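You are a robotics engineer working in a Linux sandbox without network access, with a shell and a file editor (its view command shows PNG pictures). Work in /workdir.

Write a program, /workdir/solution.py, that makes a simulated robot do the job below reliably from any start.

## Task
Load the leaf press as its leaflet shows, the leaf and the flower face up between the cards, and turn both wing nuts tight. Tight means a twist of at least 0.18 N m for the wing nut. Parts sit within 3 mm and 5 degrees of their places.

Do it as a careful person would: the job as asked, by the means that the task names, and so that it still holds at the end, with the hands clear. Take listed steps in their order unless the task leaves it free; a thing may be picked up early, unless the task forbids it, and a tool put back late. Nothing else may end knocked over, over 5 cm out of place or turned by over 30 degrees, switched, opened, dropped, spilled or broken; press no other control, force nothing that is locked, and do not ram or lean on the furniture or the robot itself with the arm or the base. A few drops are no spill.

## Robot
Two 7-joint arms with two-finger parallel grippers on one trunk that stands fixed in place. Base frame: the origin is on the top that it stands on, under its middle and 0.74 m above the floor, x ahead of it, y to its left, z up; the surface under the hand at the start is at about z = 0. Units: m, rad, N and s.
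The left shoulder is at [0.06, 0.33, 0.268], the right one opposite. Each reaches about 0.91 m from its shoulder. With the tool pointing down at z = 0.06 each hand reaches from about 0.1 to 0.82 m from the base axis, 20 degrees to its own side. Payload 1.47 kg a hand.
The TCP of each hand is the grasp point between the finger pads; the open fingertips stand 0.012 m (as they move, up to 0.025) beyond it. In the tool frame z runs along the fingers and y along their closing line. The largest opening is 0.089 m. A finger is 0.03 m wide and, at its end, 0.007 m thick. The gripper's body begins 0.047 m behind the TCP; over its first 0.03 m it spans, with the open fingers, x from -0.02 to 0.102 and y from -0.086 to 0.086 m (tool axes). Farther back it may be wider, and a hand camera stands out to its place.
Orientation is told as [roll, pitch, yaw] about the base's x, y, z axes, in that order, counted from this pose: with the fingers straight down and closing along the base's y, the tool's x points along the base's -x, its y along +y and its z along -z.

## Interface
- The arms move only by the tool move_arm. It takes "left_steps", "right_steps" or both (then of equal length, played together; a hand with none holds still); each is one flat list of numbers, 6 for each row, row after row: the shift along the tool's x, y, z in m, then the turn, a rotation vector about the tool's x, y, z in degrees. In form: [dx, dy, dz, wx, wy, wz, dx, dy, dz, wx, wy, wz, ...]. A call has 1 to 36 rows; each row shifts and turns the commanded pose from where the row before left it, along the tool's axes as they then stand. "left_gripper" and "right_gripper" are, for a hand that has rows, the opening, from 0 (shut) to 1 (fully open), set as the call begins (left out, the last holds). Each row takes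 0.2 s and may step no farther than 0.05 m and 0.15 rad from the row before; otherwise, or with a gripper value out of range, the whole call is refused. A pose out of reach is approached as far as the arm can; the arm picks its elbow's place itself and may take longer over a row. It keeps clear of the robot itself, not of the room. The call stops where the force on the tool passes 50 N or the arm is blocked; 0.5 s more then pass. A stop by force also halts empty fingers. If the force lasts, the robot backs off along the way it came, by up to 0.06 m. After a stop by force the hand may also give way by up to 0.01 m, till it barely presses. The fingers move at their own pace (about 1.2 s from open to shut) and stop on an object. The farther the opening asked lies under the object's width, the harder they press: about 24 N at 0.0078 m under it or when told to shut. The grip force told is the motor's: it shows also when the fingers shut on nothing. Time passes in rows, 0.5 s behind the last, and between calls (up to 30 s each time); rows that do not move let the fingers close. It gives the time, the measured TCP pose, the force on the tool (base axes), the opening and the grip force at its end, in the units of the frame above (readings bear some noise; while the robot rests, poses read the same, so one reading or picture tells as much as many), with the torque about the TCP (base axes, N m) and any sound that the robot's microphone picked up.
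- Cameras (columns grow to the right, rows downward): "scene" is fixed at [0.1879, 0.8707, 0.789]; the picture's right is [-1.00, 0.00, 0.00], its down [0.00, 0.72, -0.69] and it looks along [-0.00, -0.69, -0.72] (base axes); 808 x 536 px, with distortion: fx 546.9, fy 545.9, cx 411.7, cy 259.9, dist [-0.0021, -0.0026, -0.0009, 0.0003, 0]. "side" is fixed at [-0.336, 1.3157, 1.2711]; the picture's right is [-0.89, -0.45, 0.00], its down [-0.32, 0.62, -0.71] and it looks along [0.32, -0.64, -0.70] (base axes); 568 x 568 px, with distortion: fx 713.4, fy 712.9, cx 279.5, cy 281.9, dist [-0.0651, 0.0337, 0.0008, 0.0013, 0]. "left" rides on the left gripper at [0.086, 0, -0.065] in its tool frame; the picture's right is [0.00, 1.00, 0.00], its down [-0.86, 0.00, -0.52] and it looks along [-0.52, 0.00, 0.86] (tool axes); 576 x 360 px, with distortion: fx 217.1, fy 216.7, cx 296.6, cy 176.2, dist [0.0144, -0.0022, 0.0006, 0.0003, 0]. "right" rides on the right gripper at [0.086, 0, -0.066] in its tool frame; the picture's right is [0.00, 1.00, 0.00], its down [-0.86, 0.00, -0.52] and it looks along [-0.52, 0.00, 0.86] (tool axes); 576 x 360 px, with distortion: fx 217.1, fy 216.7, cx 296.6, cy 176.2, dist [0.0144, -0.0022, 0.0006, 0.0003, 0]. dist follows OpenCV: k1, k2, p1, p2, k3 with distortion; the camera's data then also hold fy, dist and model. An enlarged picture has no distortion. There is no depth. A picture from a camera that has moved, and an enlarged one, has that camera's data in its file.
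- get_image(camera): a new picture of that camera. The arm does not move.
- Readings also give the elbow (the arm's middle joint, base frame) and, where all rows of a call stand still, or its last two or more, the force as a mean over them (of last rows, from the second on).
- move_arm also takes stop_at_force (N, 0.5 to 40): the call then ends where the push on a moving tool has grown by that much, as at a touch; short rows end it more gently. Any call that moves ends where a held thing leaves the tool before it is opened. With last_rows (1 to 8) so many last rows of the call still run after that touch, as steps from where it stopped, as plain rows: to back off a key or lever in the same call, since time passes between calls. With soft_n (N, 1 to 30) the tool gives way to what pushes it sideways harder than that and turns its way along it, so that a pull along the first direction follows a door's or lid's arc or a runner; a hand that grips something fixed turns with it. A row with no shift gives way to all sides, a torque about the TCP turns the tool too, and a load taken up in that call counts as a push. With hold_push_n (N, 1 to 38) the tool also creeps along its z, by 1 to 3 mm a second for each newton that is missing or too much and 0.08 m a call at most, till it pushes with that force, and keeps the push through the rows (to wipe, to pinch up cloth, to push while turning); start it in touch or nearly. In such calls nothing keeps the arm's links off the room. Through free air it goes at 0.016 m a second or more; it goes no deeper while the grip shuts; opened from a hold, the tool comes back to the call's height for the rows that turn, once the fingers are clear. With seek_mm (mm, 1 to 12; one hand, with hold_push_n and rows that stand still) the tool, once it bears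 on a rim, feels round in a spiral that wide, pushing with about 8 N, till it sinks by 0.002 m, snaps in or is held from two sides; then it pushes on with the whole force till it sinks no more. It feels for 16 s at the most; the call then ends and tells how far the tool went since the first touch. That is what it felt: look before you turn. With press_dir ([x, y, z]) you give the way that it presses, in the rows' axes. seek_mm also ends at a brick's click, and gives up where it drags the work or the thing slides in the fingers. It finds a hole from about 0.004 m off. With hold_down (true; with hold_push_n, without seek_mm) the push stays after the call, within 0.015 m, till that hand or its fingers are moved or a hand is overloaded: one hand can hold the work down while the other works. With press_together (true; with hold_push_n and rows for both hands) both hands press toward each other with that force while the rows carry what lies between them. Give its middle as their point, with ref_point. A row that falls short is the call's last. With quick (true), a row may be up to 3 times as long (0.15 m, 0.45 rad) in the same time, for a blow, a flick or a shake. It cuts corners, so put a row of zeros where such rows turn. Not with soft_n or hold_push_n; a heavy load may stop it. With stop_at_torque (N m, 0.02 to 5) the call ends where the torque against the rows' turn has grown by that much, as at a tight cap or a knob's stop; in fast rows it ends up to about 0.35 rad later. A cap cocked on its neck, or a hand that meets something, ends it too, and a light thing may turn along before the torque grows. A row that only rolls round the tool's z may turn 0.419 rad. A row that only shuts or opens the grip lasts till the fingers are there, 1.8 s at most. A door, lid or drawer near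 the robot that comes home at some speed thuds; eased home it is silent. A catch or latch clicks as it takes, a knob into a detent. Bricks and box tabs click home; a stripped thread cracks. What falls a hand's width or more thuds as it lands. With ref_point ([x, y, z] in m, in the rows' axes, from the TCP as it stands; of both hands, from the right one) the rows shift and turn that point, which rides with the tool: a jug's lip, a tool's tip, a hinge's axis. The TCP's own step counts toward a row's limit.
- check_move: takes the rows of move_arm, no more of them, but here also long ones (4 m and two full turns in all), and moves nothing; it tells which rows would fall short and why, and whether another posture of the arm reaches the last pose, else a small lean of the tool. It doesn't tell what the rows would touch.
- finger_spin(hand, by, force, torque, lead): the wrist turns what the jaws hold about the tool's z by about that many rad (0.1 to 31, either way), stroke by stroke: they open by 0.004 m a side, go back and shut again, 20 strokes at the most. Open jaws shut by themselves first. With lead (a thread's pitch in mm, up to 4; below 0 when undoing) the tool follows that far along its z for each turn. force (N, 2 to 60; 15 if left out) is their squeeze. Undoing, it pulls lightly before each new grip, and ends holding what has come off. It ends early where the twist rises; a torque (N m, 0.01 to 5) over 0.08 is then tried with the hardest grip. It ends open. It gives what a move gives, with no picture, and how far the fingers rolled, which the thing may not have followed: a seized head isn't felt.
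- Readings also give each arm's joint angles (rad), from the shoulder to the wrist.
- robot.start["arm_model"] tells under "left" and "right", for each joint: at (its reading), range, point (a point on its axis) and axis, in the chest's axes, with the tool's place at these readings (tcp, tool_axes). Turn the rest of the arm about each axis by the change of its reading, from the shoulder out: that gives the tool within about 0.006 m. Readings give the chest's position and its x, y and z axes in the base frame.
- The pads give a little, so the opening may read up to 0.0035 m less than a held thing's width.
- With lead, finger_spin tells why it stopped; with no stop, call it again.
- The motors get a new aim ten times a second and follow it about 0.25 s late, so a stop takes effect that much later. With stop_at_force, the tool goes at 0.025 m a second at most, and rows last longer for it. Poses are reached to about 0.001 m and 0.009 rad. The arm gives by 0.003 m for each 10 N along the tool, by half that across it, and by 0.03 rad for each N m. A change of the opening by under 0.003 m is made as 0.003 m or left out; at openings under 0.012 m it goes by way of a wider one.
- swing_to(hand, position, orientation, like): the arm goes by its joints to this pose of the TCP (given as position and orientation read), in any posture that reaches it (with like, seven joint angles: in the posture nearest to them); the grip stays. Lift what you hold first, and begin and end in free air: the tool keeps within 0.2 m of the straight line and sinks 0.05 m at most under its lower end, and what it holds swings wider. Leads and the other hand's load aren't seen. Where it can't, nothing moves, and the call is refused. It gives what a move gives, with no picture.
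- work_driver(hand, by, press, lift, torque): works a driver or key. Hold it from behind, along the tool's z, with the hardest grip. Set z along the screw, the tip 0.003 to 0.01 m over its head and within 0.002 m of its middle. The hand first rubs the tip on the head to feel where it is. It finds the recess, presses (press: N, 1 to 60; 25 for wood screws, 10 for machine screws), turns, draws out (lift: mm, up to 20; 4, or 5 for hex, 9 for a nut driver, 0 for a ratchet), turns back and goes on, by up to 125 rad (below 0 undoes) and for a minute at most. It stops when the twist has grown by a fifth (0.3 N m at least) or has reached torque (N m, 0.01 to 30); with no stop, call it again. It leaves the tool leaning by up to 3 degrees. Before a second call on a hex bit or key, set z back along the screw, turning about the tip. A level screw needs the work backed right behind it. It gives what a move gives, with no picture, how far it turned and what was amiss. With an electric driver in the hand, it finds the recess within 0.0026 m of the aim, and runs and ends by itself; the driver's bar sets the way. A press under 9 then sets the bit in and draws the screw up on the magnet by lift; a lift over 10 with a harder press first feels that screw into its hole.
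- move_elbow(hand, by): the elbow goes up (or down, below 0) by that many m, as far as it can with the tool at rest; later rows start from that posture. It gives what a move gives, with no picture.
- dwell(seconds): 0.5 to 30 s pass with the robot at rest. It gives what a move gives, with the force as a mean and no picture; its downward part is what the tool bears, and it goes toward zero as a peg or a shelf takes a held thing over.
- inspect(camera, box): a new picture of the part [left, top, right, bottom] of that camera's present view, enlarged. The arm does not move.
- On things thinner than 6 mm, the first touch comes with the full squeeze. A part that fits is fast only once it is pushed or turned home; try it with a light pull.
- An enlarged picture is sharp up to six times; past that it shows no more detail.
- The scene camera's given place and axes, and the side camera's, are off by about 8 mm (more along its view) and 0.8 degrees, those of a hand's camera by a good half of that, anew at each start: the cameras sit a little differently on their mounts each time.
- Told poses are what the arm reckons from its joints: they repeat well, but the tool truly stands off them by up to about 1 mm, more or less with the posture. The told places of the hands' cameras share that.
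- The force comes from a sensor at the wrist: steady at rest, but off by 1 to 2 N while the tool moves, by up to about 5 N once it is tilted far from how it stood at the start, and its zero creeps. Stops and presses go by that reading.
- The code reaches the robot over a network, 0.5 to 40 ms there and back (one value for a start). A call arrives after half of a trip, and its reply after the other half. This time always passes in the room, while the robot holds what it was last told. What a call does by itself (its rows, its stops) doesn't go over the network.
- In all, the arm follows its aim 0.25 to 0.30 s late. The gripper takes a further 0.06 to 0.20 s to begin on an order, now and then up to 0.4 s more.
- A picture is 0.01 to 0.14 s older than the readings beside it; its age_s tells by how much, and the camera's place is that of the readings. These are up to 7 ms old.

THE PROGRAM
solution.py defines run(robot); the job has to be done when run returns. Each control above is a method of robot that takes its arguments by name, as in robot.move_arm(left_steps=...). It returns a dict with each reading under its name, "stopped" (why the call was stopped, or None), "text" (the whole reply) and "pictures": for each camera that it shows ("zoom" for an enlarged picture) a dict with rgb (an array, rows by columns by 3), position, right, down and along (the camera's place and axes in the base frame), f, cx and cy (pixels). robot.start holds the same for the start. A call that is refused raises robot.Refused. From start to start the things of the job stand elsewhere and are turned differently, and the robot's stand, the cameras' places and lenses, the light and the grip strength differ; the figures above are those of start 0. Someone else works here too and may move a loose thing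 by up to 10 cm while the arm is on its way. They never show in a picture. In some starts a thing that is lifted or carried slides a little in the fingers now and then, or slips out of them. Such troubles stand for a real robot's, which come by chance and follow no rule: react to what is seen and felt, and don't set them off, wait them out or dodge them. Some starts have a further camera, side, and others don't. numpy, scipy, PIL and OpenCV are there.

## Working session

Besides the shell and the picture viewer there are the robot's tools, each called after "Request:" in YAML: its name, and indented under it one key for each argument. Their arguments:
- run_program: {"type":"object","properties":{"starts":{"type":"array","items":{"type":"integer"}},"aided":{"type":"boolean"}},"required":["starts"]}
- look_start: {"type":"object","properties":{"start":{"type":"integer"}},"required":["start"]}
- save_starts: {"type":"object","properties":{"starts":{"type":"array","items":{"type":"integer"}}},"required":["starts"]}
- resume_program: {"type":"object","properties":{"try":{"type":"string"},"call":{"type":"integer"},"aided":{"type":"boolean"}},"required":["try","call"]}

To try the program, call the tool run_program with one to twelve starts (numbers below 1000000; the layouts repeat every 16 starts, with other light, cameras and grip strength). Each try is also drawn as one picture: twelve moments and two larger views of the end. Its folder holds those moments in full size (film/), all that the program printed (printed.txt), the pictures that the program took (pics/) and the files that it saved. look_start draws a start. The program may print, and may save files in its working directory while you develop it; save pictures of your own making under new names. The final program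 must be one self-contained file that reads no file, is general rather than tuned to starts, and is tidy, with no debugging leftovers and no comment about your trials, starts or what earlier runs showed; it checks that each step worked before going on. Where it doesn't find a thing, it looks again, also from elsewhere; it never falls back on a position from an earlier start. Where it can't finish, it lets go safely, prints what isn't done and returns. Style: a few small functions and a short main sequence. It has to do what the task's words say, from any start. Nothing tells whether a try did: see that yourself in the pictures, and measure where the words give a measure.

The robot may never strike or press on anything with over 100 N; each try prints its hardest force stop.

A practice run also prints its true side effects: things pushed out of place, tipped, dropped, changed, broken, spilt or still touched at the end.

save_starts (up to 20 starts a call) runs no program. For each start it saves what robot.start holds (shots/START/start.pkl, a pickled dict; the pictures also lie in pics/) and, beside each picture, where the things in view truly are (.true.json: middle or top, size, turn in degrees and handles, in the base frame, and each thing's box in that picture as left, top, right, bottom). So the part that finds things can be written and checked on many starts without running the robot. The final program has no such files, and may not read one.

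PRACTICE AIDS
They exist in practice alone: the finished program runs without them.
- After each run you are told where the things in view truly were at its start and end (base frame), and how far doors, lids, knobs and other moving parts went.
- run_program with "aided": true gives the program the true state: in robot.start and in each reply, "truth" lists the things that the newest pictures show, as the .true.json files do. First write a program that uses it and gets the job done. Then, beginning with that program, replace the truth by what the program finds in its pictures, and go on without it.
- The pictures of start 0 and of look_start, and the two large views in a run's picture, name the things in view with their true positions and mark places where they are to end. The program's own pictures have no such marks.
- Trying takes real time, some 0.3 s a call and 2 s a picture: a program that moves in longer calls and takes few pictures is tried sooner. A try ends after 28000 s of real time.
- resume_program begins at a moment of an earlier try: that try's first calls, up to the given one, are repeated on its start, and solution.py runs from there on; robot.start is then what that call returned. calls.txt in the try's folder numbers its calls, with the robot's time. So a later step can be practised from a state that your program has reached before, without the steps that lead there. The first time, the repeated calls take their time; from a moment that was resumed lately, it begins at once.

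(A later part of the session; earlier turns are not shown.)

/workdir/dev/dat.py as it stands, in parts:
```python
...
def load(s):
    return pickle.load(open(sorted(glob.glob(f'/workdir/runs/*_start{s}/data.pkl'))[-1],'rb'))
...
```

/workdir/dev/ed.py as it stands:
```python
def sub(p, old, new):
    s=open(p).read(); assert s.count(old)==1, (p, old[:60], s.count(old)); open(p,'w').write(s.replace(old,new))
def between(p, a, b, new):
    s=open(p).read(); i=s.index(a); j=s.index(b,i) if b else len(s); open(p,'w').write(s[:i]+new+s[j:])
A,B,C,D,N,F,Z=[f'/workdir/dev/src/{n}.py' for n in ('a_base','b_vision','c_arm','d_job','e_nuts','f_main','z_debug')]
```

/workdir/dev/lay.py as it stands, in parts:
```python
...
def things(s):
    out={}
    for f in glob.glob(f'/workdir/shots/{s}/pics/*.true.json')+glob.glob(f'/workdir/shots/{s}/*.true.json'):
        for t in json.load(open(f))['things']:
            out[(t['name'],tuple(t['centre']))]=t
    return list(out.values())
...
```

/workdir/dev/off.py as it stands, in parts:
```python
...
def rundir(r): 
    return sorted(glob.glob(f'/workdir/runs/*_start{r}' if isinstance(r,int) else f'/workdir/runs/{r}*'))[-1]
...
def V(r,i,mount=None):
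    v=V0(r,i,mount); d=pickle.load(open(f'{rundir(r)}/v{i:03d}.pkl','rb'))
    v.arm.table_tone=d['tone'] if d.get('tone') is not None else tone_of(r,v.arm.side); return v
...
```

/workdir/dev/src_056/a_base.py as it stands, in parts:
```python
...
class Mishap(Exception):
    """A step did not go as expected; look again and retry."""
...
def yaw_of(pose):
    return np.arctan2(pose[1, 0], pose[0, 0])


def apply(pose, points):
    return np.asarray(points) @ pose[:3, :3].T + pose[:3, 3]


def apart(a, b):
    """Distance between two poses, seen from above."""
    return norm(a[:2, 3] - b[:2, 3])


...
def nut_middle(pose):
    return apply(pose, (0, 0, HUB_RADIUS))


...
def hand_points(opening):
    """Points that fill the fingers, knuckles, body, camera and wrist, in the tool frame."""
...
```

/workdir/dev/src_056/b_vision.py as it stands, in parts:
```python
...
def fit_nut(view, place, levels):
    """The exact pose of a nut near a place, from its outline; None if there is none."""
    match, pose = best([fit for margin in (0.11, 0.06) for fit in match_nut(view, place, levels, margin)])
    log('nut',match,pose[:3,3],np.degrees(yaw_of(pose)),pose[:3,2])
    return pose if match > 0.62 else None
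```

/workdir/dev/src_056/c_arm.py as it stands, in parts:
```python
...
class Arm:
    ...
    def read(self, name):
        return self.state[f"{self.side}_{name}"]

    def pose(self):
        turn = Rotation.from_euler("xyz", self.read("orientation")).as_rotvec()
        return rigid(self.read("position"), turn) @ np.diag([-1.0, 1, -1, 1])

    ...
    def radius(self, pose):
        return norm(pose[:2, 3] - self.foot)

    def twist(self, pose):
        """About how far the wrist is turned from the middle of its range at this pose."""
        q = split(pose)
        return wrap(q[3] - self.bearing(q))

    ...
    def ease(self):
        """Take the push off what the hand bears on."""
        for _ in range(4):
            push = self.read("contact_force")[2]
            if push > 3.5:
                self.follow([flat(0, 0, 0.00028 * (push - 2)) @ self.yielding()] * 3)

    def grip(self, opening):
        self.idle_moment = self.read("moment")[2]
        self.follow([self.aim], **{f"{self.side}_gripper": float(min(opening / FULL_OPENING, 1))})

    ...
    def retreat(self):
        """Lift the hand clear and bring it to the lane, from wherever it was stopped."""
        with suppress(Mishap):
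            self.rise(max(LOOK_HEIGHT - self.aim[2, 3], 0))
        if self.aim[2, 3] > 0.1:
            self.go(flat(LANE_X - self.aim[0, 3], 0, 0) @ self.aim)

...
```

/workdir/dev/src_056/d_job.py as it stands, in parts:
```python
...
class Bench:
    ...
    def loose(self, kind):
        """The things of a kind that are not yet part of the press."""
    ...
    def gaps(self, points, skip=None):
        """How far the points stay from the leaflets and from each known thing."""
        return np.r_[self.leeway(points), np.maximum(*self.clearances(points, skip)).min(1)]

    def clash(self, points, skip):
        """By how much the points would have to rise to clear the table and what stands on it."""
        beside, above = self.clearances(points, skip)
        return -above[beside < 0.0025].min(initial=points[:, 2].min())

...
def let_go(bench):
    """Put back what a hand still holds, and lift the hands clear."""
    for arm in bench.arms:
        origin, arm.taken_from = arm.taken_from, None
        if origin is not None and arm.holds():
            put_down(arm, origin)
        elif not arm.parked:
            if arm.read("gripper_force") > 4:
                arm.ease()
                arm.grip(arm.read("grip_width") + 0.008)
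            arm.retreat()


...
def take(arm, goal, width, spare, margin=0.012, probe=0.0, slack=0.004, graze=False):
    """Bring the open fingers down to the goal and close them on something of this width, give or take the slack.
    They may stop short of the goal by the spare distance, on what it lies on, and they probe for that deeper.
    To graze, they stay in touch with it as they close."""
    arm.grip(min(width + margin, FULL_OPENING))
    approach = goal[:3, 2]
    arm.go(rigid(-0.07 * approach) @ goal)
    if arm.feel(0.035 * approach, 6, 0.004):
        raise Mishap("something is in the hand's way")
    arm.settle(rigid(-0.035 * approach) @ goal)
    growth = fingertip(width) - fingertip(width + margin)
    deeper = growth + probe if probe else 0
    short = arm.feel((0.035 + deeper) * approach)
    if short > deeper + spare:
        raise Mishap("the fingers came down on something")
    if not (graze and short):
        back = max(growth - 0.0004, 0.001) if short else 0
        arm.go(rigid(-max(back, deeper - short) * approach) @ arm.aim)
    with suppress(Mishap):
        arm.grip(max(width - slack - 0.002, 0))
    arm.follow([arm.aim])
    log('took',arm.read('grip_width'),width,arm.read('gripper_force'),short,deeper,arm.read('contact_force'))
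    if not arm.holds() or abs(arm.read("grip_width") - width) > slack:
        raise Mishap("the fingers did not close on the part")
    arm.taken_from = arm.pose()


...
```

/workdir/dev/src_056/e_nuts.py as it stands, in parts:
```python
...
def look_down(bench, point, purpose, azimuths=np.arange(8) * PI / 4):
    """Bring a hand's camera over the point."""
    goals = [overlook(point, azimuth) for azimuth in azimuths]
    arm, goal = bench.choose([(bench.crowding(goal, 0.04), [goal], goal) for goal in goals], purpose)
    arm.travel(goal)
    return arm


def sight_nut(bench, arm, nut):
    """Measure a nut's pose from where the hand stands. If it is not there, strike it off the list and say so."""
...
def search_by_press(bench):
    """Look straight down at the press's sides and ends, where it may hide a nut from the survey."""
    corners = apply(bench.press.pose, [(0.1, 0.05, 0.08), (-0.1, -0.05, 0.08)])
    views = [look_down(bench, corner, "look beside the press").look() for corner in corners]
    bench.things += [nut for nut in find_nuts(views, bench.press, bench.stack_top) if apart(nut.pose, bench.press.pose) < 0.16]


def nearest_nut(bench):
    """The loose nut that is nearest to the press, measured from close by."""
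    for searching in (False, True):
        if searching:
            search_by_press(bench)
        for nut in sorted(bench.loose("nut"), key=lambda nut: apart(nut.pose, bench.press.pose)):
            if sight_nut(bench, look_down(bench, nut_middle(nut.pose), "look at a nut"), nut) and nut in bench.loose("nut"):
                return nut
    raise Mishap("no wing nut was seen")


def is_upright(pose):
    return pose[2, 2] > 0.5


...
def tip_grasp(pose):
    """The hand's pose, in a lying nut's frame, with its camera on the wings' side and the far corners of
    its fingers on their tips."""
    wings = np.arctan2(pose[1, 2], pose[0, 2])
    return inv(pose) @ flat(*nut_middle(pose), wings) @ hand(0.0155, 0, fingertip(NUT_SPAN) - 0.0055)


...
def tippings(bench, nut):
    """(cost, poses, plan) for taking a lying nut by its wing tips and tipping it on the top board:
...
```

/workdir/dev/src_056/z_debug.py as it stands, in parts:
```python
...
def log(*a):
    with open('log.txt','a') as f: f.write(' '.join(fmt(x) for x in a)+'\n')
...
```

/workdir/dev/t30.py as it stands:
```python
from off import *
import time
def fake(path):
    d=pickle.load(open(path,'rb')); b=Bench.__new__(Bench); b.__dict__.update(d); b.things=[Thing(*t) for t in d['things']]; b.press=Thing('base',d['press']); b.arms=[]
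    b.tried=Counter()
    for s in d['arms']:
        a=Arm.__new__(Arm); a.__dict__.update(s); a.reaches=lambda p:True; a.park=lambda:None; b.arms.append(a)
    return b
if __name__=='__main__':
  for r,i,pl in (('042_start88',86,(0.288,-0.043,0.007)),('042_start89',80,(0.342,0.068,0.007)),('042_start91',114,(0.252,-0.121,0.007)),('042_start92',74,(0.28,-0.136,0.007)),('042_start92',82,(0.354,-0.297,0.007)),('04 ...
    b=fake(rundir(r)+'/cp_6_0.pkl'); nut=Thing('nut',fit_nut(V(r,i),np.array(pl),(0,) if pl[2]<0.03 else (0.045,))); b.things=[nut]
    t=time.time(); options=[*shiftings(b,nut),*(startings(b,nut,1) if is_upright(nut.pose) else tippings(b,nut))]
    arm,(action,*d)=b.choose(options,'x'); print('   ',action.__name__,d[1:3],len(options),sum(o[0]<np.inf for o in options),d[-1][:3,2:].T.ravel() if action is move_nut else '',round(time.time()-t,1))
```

```bash
cd /workdir && for d in runs/045_start11* runs/051_* runs/056_*; do echo $d; awk '/^action move_nut 0.033 0.004/{f=1;s=""} f&&/^took/{s=s" took "$2" F"$4" short "$5" | "} f&&/^ \*/&&s!=""{s=s substr($0,4,110)} f&&/left the tool/{s=s" LEFT"} f&&/^choose/&&s!=""{print s; f=0}' $d/log.txt | sed -E 's/ +/ /g; s/elb [0-9.]+ stopped in//; s/\((left|right) hand\)[^A-Z]*//; s/([0-9]\.[0-9]{4})[0-9]+/\1/g' | cut -c1-190; done
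```

```text
runs/045_start112
 took 0.0329 F23.3 short 0.0016 | 590 left [ 0.2193 0.0624 0.0776 -2.0926 0. -1.093 ] [0.2 0.1 0]  row 20 (left hand
 took 0.0329 F23 short 0.0025 | 
runs/045_start113
 took 0.0328 F15.4 short 0.0027 | 
 took 0.0328 F16 short 0.0021 | 1044 right [ 0.1846 -0.0859 0.0775 0.0043 -0.0039 -1.098 ] [0.2 1.9 0]  row 20 (right h
runs/045_start114
 took 0.0328 F16 short 0.0015 | 589.2 left [ 0.2391 -0.1531 0.0769 -1.5706 -0. -1.098 ] [-0.2 0.2 0.4]  row 20 (left 
 took 0.0328 F16.5 short 0.0013 | 
runs/045_start115
 took 0.0329 F16.3 short 0.0021 | 609.8 left [ 0.2059 -0.0895 0.0771 0.0023 -0.0039 -1.096 ] [0.2 1.2 0.4]  row 20 (left 
 took 0.0329 F16.5 short 0.0020 | 1021 right [ 0.2052 -0.0896 0.0774 -0.0035 0.0028 -1.096 ] [0.4 0.8 1.1]  row 20 (right
runs/045_start116
 took 0.0328 F19.5 short 0.0019 | 
 took 0.0328 F19.8 short 0.0023 | 
runs/045_start117
 took 0.0328 F16.6 short 0.0021 | 748.6 right [ 0.1928 -0.1568 0.078 -1.5741 0.0051 -1.096 ] [0 -0.4 0.6]  row 20 (right 
 took 0.0328 F15.9 short 0.0022 | 
runs/045_start118
 took 0.0329 F21.4 short 0.0006 | 652.8 left [ 0.2375 0.0689 0.0797 -2.0939 -0.0039 -1.103 ] [0.5 0.5 1.7]  row 20 (left 
 took 0.0329 F20.6 short 0.0007 | 1108 left [ 0.2286 0.052 0.0783 1.0495 -0.0028 -1.098 ] [0.6 -0.3 1.6]  row 20 (left 
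runs/045_start119
 took 0.0328 F16.1 short 0.0023 | 
 took 0.0328 F16.7 short 0.0022 | 1206 right [ 0.2457 -0.0169 0.0777 0.5294 -0.0011 -1.101 ] [-0.8 0.1 1]  row 20 (right h
runs/051_start106
 took 0.0328 F16.4 short 0.0023 | 618.1 right [ 0.1615 -0.1507 0.0773 2.0907 0.0028 -1.103 ] [0.5 0 0.8]  row 20 (right 
 took 0.0328 F16.2 short 0.0022 | 
runs/051_start107
 took 0.0328 F21.5 short 0.0023 | 991.7 right [ 0.198 -0.0764 0.077 0.5292 -0.0045 -0.56 ] [-0.2 0.1 -0.5]  row 20 (rig
 took 0.032 F21 short 0.0029 | 
 took 0.0328 F21.3 short 0.0018 | 
 took 0.032 F20.6 short 0.0025 | 2138 right [ 0.1886 -0.0603 0.0835 0.0004 -0.0011 -1.1 ] [0.7 -0.5 -1]  row 16 (right LEFT LEFT
runs/051_start111
 took 0.0327 F16.6 short 0.0020 | 
runs/051_start94
 took 0.0327 F16.1 short 0.0021 | 
 LEFT LEFT
 LEFT LEFT
 LEFT LEFT
 LEFT LEFT
 LEFT LEFT
 took 0.0327 F15.7 short 0.0019 | 
 took 0.0277 F0.6 short 0.0025 | 
 took 0.0251 F2.8 short 0.0018 | 2460 left [ 0.3604 0.0395 0.0955 -0.8646 -0.002 -0.003 ] [0.7 -0.5 0.8]  row 3 (left ha LEFT
 took 0.0327 F16.6 short 0.0015 | 2576 left [ 0.2703 0.0511 0.077 -1.0456 0. -0.56 ] [0.8 -0.4 1]  row 20 (left ha
 took 0.0319 F18.5 short 0.0027 | 
runs/056_start120
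 took 0.0327 F16.4 short 0.0020 | 587.8 left [ 0.1977 -0.038 0.0774 -1.0436 0. -1.101 ] [-0.3 0.3 0.2]  row 20 (left
 took 0.0327 F16.5 short 0.0021 | 1022 left [ 0.1946 -0.039 0.0778 -1.0451 0.005 -1.1 ] [-0.4 1.3 0.4]  row 20 (left h
runs/056_start121
 took 0.0329 F17 short 0.0019 | 1095 left [ 0.2273 0.138 0.0763 1.0434 0.0017 -1.098 ] [0 -0.5 2]  row 20 
runs/056_start122
 took 0.0328 F16.5 short 0.0016 | 1002 right [ 0.1608 -0.1437 0.077 2.0895 -0.0028 -1.101 ] [0.1 -0.2 0.9]  row 20 (righ
 took 0.0328 F15.9 short 0.0016 | 1592 right [ 0.155 -0.1217 0.0765 -1.0431 0.005 -1.101 ] [-0.5 -1.3 0.6]  row 20 (rig1602 right [ 0.2852 -0.7196 0.3502 -1.0006 0.004 0.002 ] [-0.3 -0.3 -0.
runs/056_start123
 took 0.032 F15.8 short 0.0022 | 672.4 left [ 0.2042 -0.0727 0.0755 -2.6178 0.0017 -1.098 ] [0 -0.2 -0.5]  row 20 (left h LEFT LEFT
 took 0.0326 F16.1 short 0.0016 | 1164 left [ 0.2096 -0.0711 0.0767 -2.6144 -0.0017 -1.098 ] [0.7 0 -0.3]  row 20 (left ha
runs/056_start124
 took 0.0328 F15.6 short 0.0015 | 
 took 0.032 F17.9 short 0.0023 | 1220 left [ 0.2044 -0.1309 0.0755 -2.092 -0.0022 -1.1 ] [0.9 0.2 1.8]  row 20 (left h LEFT LEFT
runs/056_start125
 took 0.0328 F16.5 short 0.0022 | 591.6 left [ 0.1753 -0.1442 0.0769 -2.0961 0.005 -1.101 ] [-0.1 0 0.4]  row 20 (left ha596.8 left [ 0.1741 -0.144 0.1511 -2.0921 0.007 -0.133 ] [0 -0.1 -0.3
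 took 0.0328 F16.1 short 0.0021 | 1126 left [ 0.1748 -0.138 0.0773 -2.0932 0.0023 -1.096 ] [0.3 0.7 -0.7]  row 20 (left 1131 left [ 0.1758 -0.1385 0.1504 -2.0974 0.002 -0.213 ] [0.1 0.8 -1] 
runs/056_start126
 took 0.032 F19.9 short 0.0028 | 1376 right [ 0.2876 0.0466 0.0995 0.0346 -0. 0.002 ] [-0.8 -0.6 2]  row 3 (right LEFT LEFT
 took 0.032 F19.6 short 0.0028 | 1574 right [ 0.2627 0.0427 0.0761 0.5275 -0.0028 -1.098 ] [-0.8 -0.7 2]  row 20 (right LEFT LEFT
 took 0.0328 F20.1 short 0.0030 | 1933 left [ 0.2728 0.0446 0.0762 -1.0486 0.0062 -0.562 ] [0 -0.3 0.4]  row 20 (left ha
 took 0.032 F19.8 short 0.0028 | 2018 left [ 0.29 0.0483 0.11 -0.6596 -0. 0.002 ] [0 -0.1 0.2]  row 7 (left hand LEFT LEFT
 took 0.032 F20.2 short 0.0019 | 2136 right [ 0.2609 0.0478 0.0757 0.0004 -0.0011 -1.101 ] [0.1 -1.2 2.2]  row 20 (right LEFT LEFT
 took 0.0328 F20.3 short 0.0021 | 2293 left [ 0.2789 0.0513 0.0781 -2.6164 0.0011 -1.096 ] [0.7 -0.1 1]  row 20 (left ha
 took 0.032 F20.1 short 0.0021 | 
runs/056_start127
 took 0.0329 F16.3 short 0.0022 | 
```

```bash
cd /workdir && for d in runs/04[2-5]_* runs/05[1-6]_*; do awk -v d=${d#runs/} '/^choose (take nut|stand a nut)/{ch=$0} /^nut /{n=$0} /^took/&&$3==0.033{print d, $2, "F"$4, "short",$5, $7,$8,$9, "|", n}' $d/log.txt; done | sed -E 's/ +/ /g; s/([0-9]\.[0-9]{4})[0-9]+/\1/g' | cut -c1-170
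```

```text
042_start88 0.0327 F16.7 short 0.0024 [-0.6 0.4 0] | nut 0.0090 [ 0.3413 -0.0882 0.007 ] 155.9 [-0.4087 -0.9127 0. ]
042_start88 0.0327 F16.7 short 0.0021 [-0.4 -0.9 -1.1] | nut 0.0132 [ 0.4185 -0.1098 0.007 ] -149.5 [ 0.5083 -0.8612 0. ]
042_start88 0.0327 F21.4 short 0.0023 [-1.4 0.3 0.3] | nut 0.1435 [ 0.289 -0.048 0.007] -165.7 [-0.2465 0.9692 0. ]
042_start91 0.0329 F16.6 short 0.0019 [-1 0.8 0.7] | nut 0.0070 [ 0.3189 -0.1343 0.007 ] -172.3 [ 0.1343 -0.9909 0. ]
042_start92 0.0329 F16 short 0.0021 [-1.2 -0.1 0.2] | nut 0.0160 [ 0.3689 -0.1805 0.007 ] 144.7 [0.5781 0.816 0. ]
042_start92 0.0329 F16.8 short 0.0021 [-0.3 -0.8 0.1] | nut 0.0083 [ 0.3625 -0.2981 0.007 ] 85.03 [-0.9962 0.0866 0. ]
042_start92 0.0319 F16.8 short 0.0028 [0 -0.6 -0.1] | nut 0.2688 [ 0.1923 -0.1446 0.052 ] 157.4 [-0.3847 -0.923 0. ]
044_start107 0.0328 F21.5 short 0.0021 [-0.1 0.3 0.8] | nut 0.0285 [ 0.3407 -0.081 0.007 ] 129.8 [-0.7688 -0.6395 0. ]
044_start107 0.0328 F20.9 short 0.0018 [0 0.4 -0.4] | nut 0.0045 [ 0.3178 -0.1347 0.007 ] -172.7 [ 0.1269 -0.9919 0. ]
044_start107 0.0328 F21.1 short 0.0019 [-0.4 -0.4 -0.4] | nut 0.0753 [ 0.2955 -0.0865 0.007 ] 84.31 [ 0.9951 -0.0991 0. ]
044_start107 0.0328 F20.9 short 0.0028 [-0.1 1.1 0.5] | nut 0.0914 [ 0.1804 -0.0769 0.052 ] 90.96 [0.9999 0.0168 0. ]
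044_start107 0.0328 F21.4 short 0.0024 [0.2 0.7 0.7] | nut 0.1101 [ 0.1754 -0.0772 0.052 ] 119.1 [-0.8736 -0.4866 0. ]
044_start107 0.0328 F21.3 short 0.0026 [0.1 0.7 0.1] | nut 0.1022 [ 0.1744 -0.0781 0.052 ] 116.4 [-0.8957 -0.4446 0. ]
044_start107 0.0328 F20.8 short 0.0028 [-0.1 0.9 0.8] | nut 0.1059 [ 0.1755 -0.0778 0.052 ] 116.9 [-0.8921 -0.4519 0. ]
044_start107 0.0328 F21.9 short 0.0025 [-0.1 0.2 -0.2] | nut 0.1486 [ 0.1767 -0.0783 0.052 ] 119.9 [-0.8669 -0.4984 0. ]
044_start107 0.0328 F21.3 short 0.0025 [-0.1 0.1 -0.6] | nut 0.0685 [ 0.1704 -0.0755 0.052 ] 75.19 [ 0.9668 -0.2556 0. ]
044_start107 0.0328 F21.8 short 0.0023 [0 0 -0.2] | nut 0.0707 [ 0.1806 -0.0776 0.052 ] 91.13 [0.9998 0.0198 0. ]
044_start107 0.0328 F21.1 short 0.0027 [-0.2 0.8 0.8] | nut 0.0921 [ 0.1804 -0.0771 0.052 ] 90.52 [1. 0.0091 0. ]
044_start107 0.0328 F21.9 short 0.0024 [0.3 1.1 0.9] | nut 0.0951 [ 0.177 -0.0781 0.052 ] 148.9 [-0.5169 -0.8561 0. ]
044_start107 0.0328 F21.4 short 0.0023 [0.3 1 1.2] | nut 0.0976 [ 0.1763 -0.0797 0.052 ] 150.6 [-0.4913 -0.871 0. ]
044_start107 0.0328 F21.4 short 0.0027 [-0.3 0.7 1.5] | nut 0.0997 [ 0.1753 -0.0801 0.052 ] 151 [-0.4853 -0.8743 0. ]
044_start107 0.0328 F20.7 short 0.0026 [0 0.7 1] | nut 0.0946 [ 0.177 -0.0791 0.052 ] 145.7 [-0.5635 -0.8261 0. ]
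044_start107 0.0328 F21 short 0.0026 [0.1 0.8 0.6] | nut 0.0943 [ 0.176 -0.0792 0.052 ] 149.1 [-0.5142 -0.8577 0. ]
044_start93 0.0329 F21.2 short 0.0021 [-0.2 -0.3 0] | nut 0.0171 [ 0.3397 -0.1631 0.007 ] 140.3 [-0.6389 -0.7693 0. ]
044_start93 0.0329 F21.7 short 0.0021 [0.6 0 0] | nut 0.0051 [ 0.405 -0.0382 0.007 ] -169.3 [-0.1862 0.9825 0. ]
044_start93 0.032 F21.5 short 0.0027 [0.7 0.4 -0.3] | nut 0.0432 [ 0.161 -0.1492 0.052 ] 71.67 [ 0.9493 -0.3145 0. ]
044_start93 0.0329 F21.6 short 0.0025 [0.9 0.7 -0.2] | nut 0.0125 [ 0.0817 -0.1062 0.045 ] -177.5 [0. 0. 1.]
045_start112 0.0329 F23.3 short 0.0016 [-0.3 -0.1 -0.1] | nut 0.8819 [0.3849 0.0329 0.007 ] -49.26 [-0.7577 -0.6526 0. ]
045_start112 0.0329 F23 short 0.0025 [-0.2 0.2 0.2] | nut 0.889 [0.4269 0.1286 0.007 ] -157.1 [-0.3883 0.9215 0. ]
045_start113 0.0328 F15.4 short 0.0027 [0.4 0 0] | nut 0.8784 [ 0.3257 -0.0446 0.007 ] 55.04 [ 0.8196 -0.573 0. ]
045_start113 0.0328 F16 short 0.0021 [-0.2 0 0.1] | nut 0.88 [ 0.3326 -0.2077 0.007 ] -145.2 [-0.5706 0.8212 0. ]
045_start114 0.0328 F16 short 0.0015 [-0.7 0.4 0] | nut 0.8925 [ 0.3361 -0.07 0.007 ] 10.84 [ 0.1881 -0.9822 0. ]
045_start114 0.0328 F16.5 short 0.0013 [-1 0.4 0.4] | nut 0.8981 [ 0.4059 -0.1393 0.007 ] -88.39 [-0.9996 -0.0281 0. ]
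045_start115 0.0329 F16.3 short 0.0021 [-0.2 0.7 -0.3] | nut 0.865 [ 0.2882 -0.1205 0.007 ] 137.8 [0.6716 0.7409 0. ]
045_start115 0.0329 F16.5 short 0.0020 [0.2 0.5 -1.1] | nut 0.8729 [ 0.3551 -0.1063 0.007 ] 51.51 [ 0.7827 -0.6224 0. ]
045_start116 0.0328 F19.5 short 0.0019 [0.2 0.1 -0.1] | nut 0.8966 [0.3333 0.2412 0.007 ] -176.3 [-0.065 0.9979 0. ]
045_start116 0.0328 F19.8 short 0.0023 [-0.4 -0.4 0.4] | nut 0.8945 [0.4398 0.1371 0.007 ] -92.16 [-0.9993 0.0377 0. ]
045_start117 0.0328 F16.6 short 0.0021 [0 -0.4 0.2] | nut 0.8906 [ 0.3431 -0.2238 0.007 ] 106.7 [0.958 0.2869 0. ]
045_start117 0.0328 F15.9 short 0.0022 [-0.4 0.2 0.3] | nut 0.8928 [ 0.4102 -0.1247 0.007 ] 11.84 [ 0.2052 -0.9787 0. ]
045_start118 0.0329 F21.4 short 0.0006 [-0.1 0.1 0.8] | nut 0.887 [ 0.3612 -0.0256 0.007 ] -17.72 [-0.3043 -0.9526 0. ]
045_start118 0.0329 F20.6 short 0.0007 [0.4 -0.7 1.2] | nut 0.8703 [0.4348 0.1086 0.007 ] -51.29 [-0.7803 -0.6254 0. ]
045_start119 0.0328 F16.1 short 0.0023 [-0.8 0.5 0.3] | nut 0.8939 [ 0.3442 -0.0099 0.007 ] -96.92 [-0.9927 0.1205 0. ]
045_start119 0.0328 F16.7 short 0.0022 [-0.6 -0.1 0.3] | nut 0.8925 [ 0.3736 -0.0183 0.007 ] 137 [0.682 0.7313 0. ]
051_start106 0.0328 F16.4 short 0.0023 [0.4 -0.6 -0.2] | nut 0.8954 [ 0.3189 -0.167 0.007 ] -178.1 [-0.0337 0.9994 0. ]
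051_start106 0.0328 F16.2 short 0.0022 [-0.2 0.5 -0.4] | nut 0.8798 [ 0.3208 -0.2514 0.007 ] -150.5 [-0.4919 0.8706 0. ]
051_start107 0.0328 F21.9 short 0.0019 [0 -0.1 0.3] | nut 0.8616 [ 0.3403 -0.0805 0.007 ] -48.69 [-0.7511 -0.6602 0. ]
051_start107 0.0328 F21.5 short 0.0026 [0.1 0.1 -0.1] | nut 0.9101 [ 0.2128 -0.1038 0.0557] -168.7 [-0.166 0.8308 -0.5312]
051_start107 0.0328 F21.5 short 0.0023 [0 0.4 -0.2] | nut 0.9092 [ 0.2086 -0.0972 0.0557] 178 [ 0.0291 0.8468 -0.5312]
051_start107 0.032 F21 short 0.0029 [0 0.5 0.8] | nut 0.8383 [ 0.1878 -0.0798 0.052 ] 118.9 [0.8754 0.4834 0. ]
051_start107 0.0328 F21.3 short 0.0018 [-0.5 0.1 -0.4] | nut 0.8953 [ 0.3179 -0.1346 0.007 ] 7.431 [ 0.1293 -0.9916 0. ]
051_start107 0.0224 F5.6 short 0.0063 [0 0.2 2.5] | nut 0.8593 [0.1651 0.0879 0.007 ] 88.17 [ 0.9995 -0.0319 0. ]
051_start107 0.032 F20.6 short 0.0025 [-0.4 -0.2 -0.5] | nut 0.86 [ 0.1901 -0.0629 0.052 ] 82.56 [ 0.9916 -0.1294 0. ]
051_start111 0.0327 F16.6 short 0.0020 [0.5 -0.6 0] | nut 0.8892 [0.2849 0.132 0.007 ] -76.87 [-0.9738 -0.2272 0. ]
051_start94 0.0327 F27.5 short 0.0017 [-0.3 0.1 1.2] | nut 0.8693 [0.3625 0.111 0.007 ] -133.6 [-0.7246 0.6891 0. ]
051_start94 0.0327 F16.1 short 0.0021 [0.7 -0.8 0.9] | nut 0.9013 [0.2777 0.0565 0.0557] -17.91 [-0.2605 -0.8062 -0.5312]
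051_start94 0.0327 F15.7 short 0.0019 [0.2 0.5 2] | nut 0.8638 [ 0.3779 -0.0066 0.007 ] 137 [0.6822 0.7312 0. ]
051_start94 0.0277 F0.6 short 0.0025 [0.8 1.5 4.5] | nut 0.8527 [0.2849 0.0563 0.052 ] 84.01 [ 0.9945 -0.1044 0. ]
051_start94 0.0251 F2.8 short 0.0018 [0.7 -0.5 5.9] | nut 0.8671 [0.346 0.0559 0.007 ] 40.37 [ 0.6477 -0.7619 0. ]
051_start94 0.0327 F16.6 short 0.0015 [0.6 -0.6 1.1] | nut 0.901 [0.3489 0.0481 0.0107] 53.97 [ 0.6851 -0.4984 -0.5312]
051_start94 0.0319 F18.5 short 0.0027 [0.5 0.9 1.7] | nut 0.8303 [0.2677 0.0603 0.052 ] 30.1 [ 0.5015 -0.8652 0. ]
051_start94 0.0327 F27.9 short 0.0025 [1 0 1.5] | nut 0.8617 [ 0.2537 -0.009 0.045 ] 171.6 [0. 0. 1.]
056_start120 0.0327 F16.4 short 0.0020 [-0.3 -0.1 3.2] | nut 0.8944 [ 0.3407 -0.0877 0.007 ] -24.78 [-0.4191 -0.908 0. ]
056_start120 0.0327 F16.5 short 0.0021 [-0.4 0.4 3] | nut 0.889 [ 0.4182 -0.1104 0.007 ] 31.54 [ 0.5231 -0.8523 0. ]
056_start121 0.0329 F17 short 0.0019 [-0.8 0.2 3.5] | nut 0.879 [0.4333 0.1594 0.007 ] -141.5 [-0.6228 0.7824 0. ]
056_start122 0.0328 F16.5 short 0.0016 [0.4 0.6 2.6] | nut 0.8874 [ 0.3176 -0.1677 0.007 ] -178.7 [-0.0232 0.9997 0. ]
056_start122 0.0328 F15.9 short 0.0016 [-0.4 0 3.5] | nut 0.8651 [ 0.3188 -0.2511 0.007 ] -150.3 [-0.4949 0.869 0. ]
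056_start123 0.0326 F27.5 short 0.0015 [-0.1 0.4 2.9] | nut 0.8709 [ 0.3401 -0.0798 0.007 ] -49.57 [-0.7612 -0.6485 0. ]
056_start123 0.032 F15.8 short 0.0022 [0.2 -1.2 2.5] | nut 0.8573 [ 0.1907 -0.0739 0.052 ] 84.08 [ 0.9947 -0.1031 0. ]
056_start123 0.0326 F16.1 short 0.0016 [0.2 0.5 2.5] | nut 0.8909 [ 0.3178 -0.1339 0.007 ] 6.949 [ 0.121 -0.9927 0. ]
056_start124 0.0328 F15.6 short 0.0015 [1.1 0.2 2.4] | nut 0.8859 [ 0.3693 -0.1807 0.007 ] 145.2 [0.5713 0.8208 0. ]
056_start124 0.032 F17.9 short 0.0023 [0.3 1 4.1] | nut 0.8684 [ 0.1932 -0.1368 0.052 ] 82.29 [ 0.9909 -0.1342 0. ]
056_start124 0.0328 F28.4 short 0.0025 [0.2 0.4 4] | nut 0.8723 [ 0.2125 -0.115 0.045 ] 26.51 [0. 0. 1.]
056_start125 0.0328 F16.5 short 0.0022 [-0.7 0.3 2.6] | nut 0.8794 [ 0.3396 -0.1626 0.007 ] -40.75 [-0.6528 -0.7576 0. ]
056_start125 0.0328 F16.1 short 0.0021 [-0.3 1.5 1.5] | nut 0.8908 [ 0.4054 -0.0375 0.007 ] -169.4 [-0.1834 0.983 0. ]
056_start126 0.032 F20.9 short 0.0022 [-1 -1.1 4.7] | nut 0.856 [0.3606 0.1091 0.007 ] -134.3 [-0.7161 0.698 0. ]
056_start126 0.032 F19.9 short 0.0028 [-0.5 -0.6 5.3] | nut 0.8466 [0.2654 0.0457 0.052 ] 92.2 [0.9993 0.0383 0. ]
056_start126 0.032 F19.6 short 0.0028 [-0.9 -1.9 4.5] | nut 0.8424 [0.2831 0.039 0.052 ] 112.6 [0.9233 0.384 0. ]
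056_start126 0.0328 F20.1 short 0.0030 [-0.6 0.4 3.1] | nut 0.8941 [0.2733 0.0512 0.0557] 56.5 [ 0.7065 -0.4677 -0.5312]
056_start126 0.032 F19.8 short 0.0028 [-0.1 -0.4 3.2] | nut 0.8497 [0.2693 0.0558 0.052 ] 29.4 [ 0.4909 -0.8712 0. ]
056_start126 0.032 F20.2 short 0.0019 [-1.1 -2.7 4.5] | nut 0.8397 [0.3241 0.0385 0.007 ] 50.25 [ 0.7689 -0.6394 0. ]
056_start126 0.0328 F20.3 short 0.0021 [0 -1 3.1] | nut 0.8792 [ 0.3779 -0.0067 0.007 ] 137.2 [0.6792 0.7339 0. ]
056_start126 0.032 F20.1 short 0.0021 [0.1 -0.5 2.9] | nut 0.8691 [0.2232 0.0225 0.007 ] -94.2 [-0.9973 0.0733 0. ]
056_start127 0.0329 F16.3 short 0.0022 [-0.3 -0.5 3] | nut 0.891 [0.285 0.1325 0.007 ] -76.87 [-0.9739 -0.2272 0. ]
```

```bash
cd /workdir/dev && cat > e7.py <<'E'
from ed import *
sub(D,'''            if arm.read("gripper_force") > 4:
                arm.ease()
                arm.grip(arm.read("grip_width") + 0.008)
            arm.retreat()''','''            arm.ease()
            arm.grip(arm.read("grip_width") + 0.008)
            arm.retreat()''')
sub(D,'arm.grip(max(width - slack - 0.002, 0))','arm.grip(max(width - 1.5 * slack, 0))')
between(N,'def nearest_nut','def is_upright','''def drop_doubles(bench, arm, nut):
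    """Look at the nuts that are listed close to this one, and strike off those that are gone or are the same."""
    for other in bench.loose("nut"):
        if other is not nut and apart(other.pose, nut.pose) < 0.06:
            if sight_nut(bench, arm, other) and norm(nut_middle(other.pose)[:2] - nut_middle(nut.pose)[:2]) < 0.012:
                bench.things.remove(other)


def nearest_nut(bench):
    """The loose nut that is nearest to the press, measured from close by."""
    for searching in (False, True):
        if searching:
            search_by_press(bench)
        for nut in sorted(bench.loose("nut"), key=lambda nut: apart(nut.pose, bench.press.pose)):
            arm = look_down(bench, nut_middle(nut.pose), "look at a nut")
            if sight_nut(bench, arm, nut) and nut in bench.loose("nut"):
                drop_doubles(bench, arm, nut)
                return nut
    raise Mishap("no wing nut was seen")


''')
E
python e7.py
cat > t44.py <<'E'
from t30 import *
import re
for r,k in (('056_start123',0),('056_start124',1),('056_start126',0)):
    b=fake(rundir(r)+'/cp_6_%d.pkl'%k)
    L=open(rundir(r)+'/log.txt').read(); L=L[L.index('DONE layer 6' if k==0 else 'DONE wing nut 1'):]
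    m=re.search(r'pic (\d+)\nnut 0\.[5-9]\d* \[\s*(\S+)\s+(\S+)\s+(\S+)\s*\].*\nchoose take nut',L)
    pl=np.array([float(x) for x in m.groups()[1:]]); nut=min(b.loose('nut'),key=lambda n:norm(n.pose[:2,3]-pl[:2])); nut.pose=fit_nut(V(r,int(m.group(1))),pl,(0,))
    print(r,b.press.pose[:2,3],np.degrees(yaw_of(b.press.pose)),[(t.kind,t.pose[:2,3]) for t in b.things])
    g=nut.pose@tip_grasp(nut.pose); pts=apply(g,hand_points(0.044))
    print('  clash',b.clash(pts,nut),'gaps',b.gaps(pts,nut),'twist',[a.twist(g) for a in b.arms],[a.radius(g) for a in b.arms])
    for c,p,_ in tippings(b,nut): print('   %.3f'%c,[[round(a.twist(q),2) for q in p] for a in b.arms])
E
python t44.py
```

```text
nut 0.8245 [ 0.3402 -0.0806  0.007 ] -50.21 [-0.7683 -0.64    0.    ]
056_start123 [ 0.1962 -0.0765] -69.6056494714468 [('nut', array([ 0.3402, -0.0806])), ('nut', array([ 0.318 , -0.1445]))]
  clash 0.014208695652173912 gaps [0.1045 0.0001 0.0605 0.072  0.239  0.239  0.1656 0.1612 0.137  0.137  0.0747 0.1315 0.0499 0.0322 0.032  0.09  ] twist [np.float64(-1.4302533056773117), np.float64(3.1068685567491787)] [np.float64(0.49979388214195525), np.float64(0.3526243161204131)]
   inf [[np.float64(-1.43), np.float64(-1.6), np.float64(1.27), np.float64(1.27)], [np.float64(3.11), np.float64(3.11), np.float64(-1.11), np.float64(-1.11)]]
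   inf [[np.float64(-1.43), np.float64(-1.6), np.float64(1.79), np.float64(1.79)], [np.float64(3.11), np.float64(3.11), np.float64(-0.57), np.float64(-0.57)]]
   inf [[np.float64(-1.43), np.float64(-1.6), np.float64(2.31), np.float64(2.31)], [np.float64(3.11), np.float64(3.11), np.float64(-0.03), np.float64(-0.03)]]
   inf [[np.float64(-1.43), np.float64(-1.6), np.float64(2.83), np.float64(2.83)], [np.float64(3.11), np.float64(3.11), np.float64(0.51), np.float64(0.51)]]
   inf [[np.float64(-1.43), np.float64(-1.6), np.float64(-2.95), np.float64(-2.95)], [np.float64(3.11), np.float64(3.11), np.float64(1.05), np.float64(1.05)]]
   inf [[np.float64(-1.43), np.float64(-1.6), np.float64(-2.43), np.float64(-2.43)], [np.float64(3.11), np.float64(3.11), np.float64(1.57), np.float64(1.57)]]
   inf [[np.float64(-1.43), np.float64(-1.6), np.float64(-1.92), np.float64(-1.92)], [np.float64(3.11), np.float64(3.11), np.float64(2.09), np.float64(2.09)]]
   inf [[np.float64(-1.43), np.float64(-1.6), np.float64(-1.39), np.float64(-1.39)], [np.float64(3.11), np.float64(3.11), np.float64(2.6), np.float64(2.6)]]
   inf [[np.float64(-1.43), np.float64(-1.6), np.float64(-0.86), np.float64(-0.86)], [np.float64(3.11), np.float64(3.11), np.float64(3.11), np.float64(3.11)]]
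   inf [[np.float64(-1.43), np.float64(-1.6), np.float64(-0.33), np.float64(-0.33)], [np.float64(3.11), np.float64(3.11), np.float64(-2.66), np.float64(-2.66)]]
   inf [[np.float64(-1.43), np.float64(-1.6), np.float64(0.21), np.float64(0.21)], [np.float64(3.11), np.float64(3.11), np.float64(-2.15), np.float64(-2.15)]]
   inf [[np.float64(-1.43), np.float64(-1.6), np.float64(0.74), np.float64(0.74)], [np.float64(3.11), np.float64(3.11), np.float64(-1.64), np.float64(-1.64)]]
nut 0.8632 [ 0.3621 -0.2981  0.007 ] -95.33 [-0.9957  0.0928  0.    ]
056_start124 [ 0.1968 -0.1428] -25.028291366384003 [('nut', array([ 0.3621, -0.2981]))]
  clash -0.0027913043478260922 gaps [0.1006 0.072  0.0339 0.2344 0.2344 0.3198 0.3198 0.0872 0.1017 0.1493 0.1493 0.0514 0.0419 0.0396 0.1527] twist [np.float64(-2.0838727386173437), np.float64(2.927844280066429)] [np.float64(0.6856813854829276), np.float64(0.28170876798023153)]
   0.010 [[np.float64(-2.08), np.float64(-2.18), np.float64(1.31), np.float64(1.31)], [np.float64(2.93), np.float64(2.98), np.float64(-0.98), np.float64(-0.98)]]
   0.006 [[np.float64(-2.08), np.float64(-2.18), np.float64(1.83), np.float64(1.83)], [np.float64(2.93), np.float64(2.98), np.float64(-0.43), np.float64(-0.43)]]
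   0.006 [[np.float64(-2.08), np.float64(-2.18), np.float64(2.35), np.float64(2.35)], [np.float64(2.93), np.float64(2.98), np.float64(0.11), np.float64(0.11)]]
   0.007 [[np.float64(-2.08), np.float64(-2.18), np.float64(2.87), np.float64(2.87)], [np.float64(2.93), np.float64(2.98), np.float64(0.66), np.float64(0.66)]]
   0.015 [[np.float64(-2.08), np.float64(-2.18), np.float64(-2.9), np.float64(-2.9)], [np.float64(2.93), np.float64(2.98), np.float64(1.19), np.float64(1.19)]]
   0.014 [[np.float64(-2.08), np.float64(-2.18), np.float64(-2.39), np.float64(-2.39)], [np.float64(2.93), np.float64(2.98), np.float64(1.72), np.float64(1.72)]]
   0.015 [[np.float64(-2.08), np.float64(-2.18), np.float64(-1.87), np.float64(-1.87)], [np.float64(2.93), np.float64(2.98), np.float64(2.24), np.float64(2.24)]]
   0.010 [[np.float64(-2.08), np.float64(-2.18), np.float64(-1.35), np.float64(-1.35)], [np.float64(2.93), np.float64(2.98), np.float64(2.74), np.float64(2.74)]]
   0.006 [[np.float64(-2.08), np.float64(-2.18), np.float64(-0.82), np.float64(-0.82)], [np.float64(2.93), np.float64(2.98), np.float64(-3.04), np.float64(-3.04)]]
   0.006 [[np.float64(-2.08), np.float64(-2.18), np.float64(-0.29), np.float64(-0.29)], [np.float64(2.93), np.float64(2.98), np.float64(-2.53), np.float64(-2.53)]]
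   0.010 [[np.float64(-2.08), np.float64(-2.18), np.float64(0.25), np.float64(0.25)], [np.float64(2.93), np.float64(2.98), np.float64(-2.03), np.float64(-2.03)]]
   0.008 [[np.float64(-2.08), np.float64(-2.18), np.float64(0.78), np.float64(0.78)], [np.float64(2.93), np.float64(2.98), np.float64(-1.51), np.float64(-1.51)]]
nut 0.7711 [0.3606 0.1098 0.007 ] -132.5 [-0.737   0.6759  0.    ]
056_start126 [0.2723 0.0475] 88.31471980340197 [('nut', array([ 0.384 , -0.0008])), ('nut', array([0.3606, 0.1098]))]
  clash 0.00520869565217391 gaps [ 0.1146  0.056   0.1504  0.1504  0.1611  0.1611  0.0888  0.072   0.249   0.249   0.035   0.057  -0.0022  0.0058  0.019   0.0951] twist [np.float64(3.0246061332163334), np.float64(1.3866362601708246)] [np.float64(0.3503011455376691), np.float64(0.5363456166403653)]
   inf [[np.float64(3.02), np.float64(3.05), np.float64(0.95), np.float64(0.95)], [np.float64(1.39), np.float64(1.54), np.float64(-1.08), np.float64(-1.08)]]
   inf [[np.float64(3.02), np.float64(3.05), np.float64(1.48), np.float64(1.48)], [np.float64(1.39), np.float64(1.54), np.float64(-0.55), np.float64(-0.55)]]
   inf [[np.float64(3.02), np.float64(3.05), np.float64(2.0), np.float64(2.0)], [np.float64(1.39), np.float64(1.54), np.float64(-0.01), np.float64(-0.01)]]
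   inf [[np.float64(3.02), np.float64(3.05), np.float64(2.51), np.float64(2.51)], [np.float64(1.39), np.float64(1.54), np.float64(0.52), np.float64(0.52)]]
   inf [[np.float64(3.02), np.float64(3.05), np.float64(3.02), np.float64(3.02)], [np.float64(1.39), np.float64(1.54), np.float64(1.06), np.float64(1.06)]]
   inf [[np.float64(3.02), np.float64(3.05), np.float64(-2.75), np.float64(-2.75)], [np.float64(1.39), np.float64(1.54), np.float64(1.58), np.float64(1.58)]]
   inf [[np.float64(3.02), np.float64(3.05), np.float64(-2.24), np.float64(-2.24)], [np.float64(1.39), np.float64(1.54), np.float64(2.1), np.float64(2.1)]]
   inf [[np.float64(3.02), np.float64(3.05), np.float64(-1.72), np.float64(-1.72)], [np.float64(1.39), np.float64(1.54), np.float64(2.62), np.float64(2.62)]]
   inf [[np.float64(3.02), np.float64(3.05), np.float64(-1.19), np.float64(-1.19)], [np.float64(1.39), np.float64(1.54), np.float64(3.13), np.float64(3.13)]]
   inf [[np.float64(3.02), np.float64(3.05), np.float64(-0.66), np.float64(-0.66)], [np.float64(1.39), np.float64(1.54), np.float64(-2.64), np.float64(-2.64)]]
   inf [[np.float64(3.02), np.float64(3.05), np.float64(-0.12), np.float64(-0.12)], [np.float64(1.39), np.float64(1.54), np.float64(-2.13), np.float64(-2.13)]]
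   inf [[np.float64(3.02), np.float64(3.05), np.float64(0.41), np.float64(0.41)], [np.float64(1.39), np.float64(1.54), np.float64(-1.6), np.float64(-1.6)]]
```

```bash
cd /workdir && grep -n 'drop_doubles\|1.5 \* slack' dev/src/*.py && cat dev/src/m_t.py dev/src/m_nuts.py dev/src/m_drop.py; grep DONE runs/056_start127/log.txt runs/056_start120/log.txt; head -3 runs/056_start127/calls.txt; python - <<'E'
import pickle
d=pickle.load(open('/workdir/shots/0/start.pkl','rb'))
print(d['arm_model']['left']['range'])
E
```

```text
dev/src/d_job.py:246:        arm.grip(max(width - 1.5 * slack, 0))
dev/src/e_nuts.py:36:def drop_doubles(bench, arm, nut):
dev/src/e_nuts.py:52:                drop_doubles(bench, arm, nut)


def run(robot):
    bench = restore(robot, '/workdir/runs/051_start94/cp_6_0.pkl')
    arm = bench.arms[0]
    def truth():
        return min((t for t in arm.state['truth'] if t['name'] == 'wing nut'), key=lambda t: norm(np.array(t['centre'][:2]) - (0.272, 0.05)))
    for variant in 'BCDBCDBCD':
        arm.grip(0.046); arm.go(flat(0, 0, 0.09 - arm.aim[2, 3]) @ arm.aim)
        t = truth(); az = np.radians(t['yaw'] + 90)
        if t['tilt'] < 60: log('upright'); break
        goal = flat(*t['centre'][:2], 0.052, az) @ hand(0.0135, 0, 0.019)
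        arm.settle(flat(0, 0, 0.015) @ goal)
        arm.feel((0, 0, -0.02)); z = arm.pose()[2, 3]
        arm.go(flat(0, 0, {'B': 0.0015, 'C': 0.0, 'D': 0.0}[variant]) @ arm.aim)
        stops = 0
        for w in {'B': (0.0355, 0.0315, 0.027), 'C': (0.027,), 'D': (0.0355, 0.0315, 0.027)}[variant]:
            try: arm.grip(w)
            except Mishap: stops += 1
        with suppress(Mishap): arm.follow([arm.aim] * 3)
        z2 = arm.pose()[2, 3]; f = arm.read('contact_force')[2]
        with suppress(Mishap): arm.rise(0.006)
        log('RES', variant, t['foot_top_z'], t['tilt'], z, z2, f, stops, arm.holds(), arm.read('grip_width'), truth()['centre'], truth()['foot_top_z'])
        with suppress(Mishap): arm.rise(-0.0055)


def run(robot):
    bench = restore(robot, '/workdir/runs/019_start7/cp_6_0.pkl')
    try:
        for end in (1, -1):
            persist(bench, f"nut {end}", add_nut, end)
        for end in (1, -1):
            log('again')
            arm = regrip_nut(bench, end)
            for push in (9, 17, 25, 25, 25):
                arm.follow([arm.yielding()] * 4, hold_push_n=push)
            for tq in (0.2, 0.26, 0.32):
                m0 = arm.read('moment')[2]; a0 = split(arm.pose())[3]; log(m0, TRUTH(arm))
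                r = arm.follow([arm.aim @ flat(0, 0, 0, 0.012 * k) for k in range(1, 31)], hold_push_n=25, stop_at_torque=max(tq - m0, 0.02))
                log(tq, r, a0 - split(arm.pose())[3], arm.read('contact_force'), arm.read('moment'), TRUTH(arm))
            arm.ease(); release(arm)
    except Unfinished as step:
        print(f"Not done: {step} and all after it.")


DROP = dict(n=Counter(), at=None, bench=None)
_follow, _take = Arm.follow, take
def take(arm, goal, width, *a, **k):
    _take(arm, goal, width, *a, **k)
    b = DROP['bench']; key = (len(b.stack), len(b.tight)); rng = DROP['rng']; DROP['at'] = None
    if 0.04 < width < 0.06 and SLABS or width < 0.04 and NUTS and arm.pose()[2, 3] < 0.2:
        key += (width < 0.01,)
        if DROP['n'][key] < 1 + (0.01 < width < 0.04):
            DROP['n'][key] += 1
            d0 = apart(arm.pose(), b.press.pose)
            DROP['at'] = rng.uniform(0.002, 0.15) if rng.random() < 0.65 else rng.uniform(0.002, max(d0, 0.1))
def follow(self, poses, **options):
    b = DROP['bench']
    if DROP['at'] is not None and self.taken_from is not None and not options:
        target = b.press.pose if self.read('grip_width') > 0.01 else flat(*b.stud(-1 if b.tight else 1))
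        hit = [i for i, p in enumerate(poses) if apart(p, target) < DROP['at'] and p[2, 3] > 0.07]
        if hit:
            DROP['at'] = None; i = max(hit[0] - 1, 0)
            if i: _follow(self, poses[:i])
            _follow(self, poses[i:i + 4], **{f'{self.side}_gripper': float((self.read('grip_width') + 0.008) / FULL_OPENING)})
            log('DROPPED', self.state['t'], split(self.pose()))
            raise Mishap('test drop')
    return _follow(self, poses, **options)
Arm.follow = follow
SLABS, NUTS = False, True
TRIES = 16

def run(robot):
    bench = DROP['bench'] = Bench(robot)
    DROP['rng'] = np.random.default_rng(int(robot.start['pictures']['left']['rgb'].sum()))
    try:
        persist(bench, "finding the parts", first_look)
        persist(bench, "making room", make_room)
        for number, kind in enumerate(ORDER, 1):
            persist(bench, f"L{number}", add_layer, kind)
        for number, end in enumerate((1, -1)[:2 * NUTS], 1):
            persist(bench, f"N{number}", add_nut, end)
    except Unfinished as step:
        print(f"Not done: {step} and all after it.")
    let_go(bench)
def first_look(bench):
    for arm in bench.arms:
        arm.park()
    survey(bench)
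    return True
runs/056_start127/log.txt:DONE finding the parts 134.3 166
runs/056_start127/log.txt:DONE making room 134.3 216.1
runs/056_start127/log.txt:DONE layer 1 (card) 282.6 227.8
runs/056_start127/log.txt:DONE layer 2 (leaf) 292.6 348.1
runs/056_start127/log.txt:DONE layer 3 (card) 419.6 359.4
runs/056_start127/log.txt:DONE layer 4 (flower) 465.9 359.4
runs/056_start127/log.txt:DONE layer 5 (card) 516.2 359.4
runs/056_start127/log.txt:DONE layer 6 (board) 591.6 359.4
runs/056_start127/log.txt:DONE wing nut 1 606.5 1027
runs/056_start127/log.txt:DONE wing nut 2 606.5 1382
runs/056_start120/log.txt:DONE finding the parts 132.8 164.7
runs/056_start120/log.txt:DONE making room 132.8 164.7
runs/056_start120/log.txt:DONE layer 1 (card) 132.8 225.5
runs/056_start120/log.txt:DONE layer 2 (leaf) 132.8 277.8
runs/056_start120/log.txt:DONE layer 3 (card) 353.5 289.5
runs/056_start120/log.txt:DONE layer 4 (flower) 412.6 289.5
runs/056_start120/log.txt:DONE layer 5 (card) 465.1 289.5
runs/056_start120/log.txt:DONE layer 6 (board) 540.3 289.5
runs/056_start120/log.txt:DONE wing nut 1 600.3 959.8
runs/056_start120/log.txt:DONE wing nut 2 1380 971.4
1 5.9 s move_arm
2 7.7 s swing_to
3 8.9 s move_arm
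[[-3.05433, 3.05433], [-2.02458, 2.05949], [-3.05433, 3.05433], [-0.05236, 3.15905], [-3.05433, 3.05433], [-1.65806, 3.10669], [-3.05433, 3.05433]]
```

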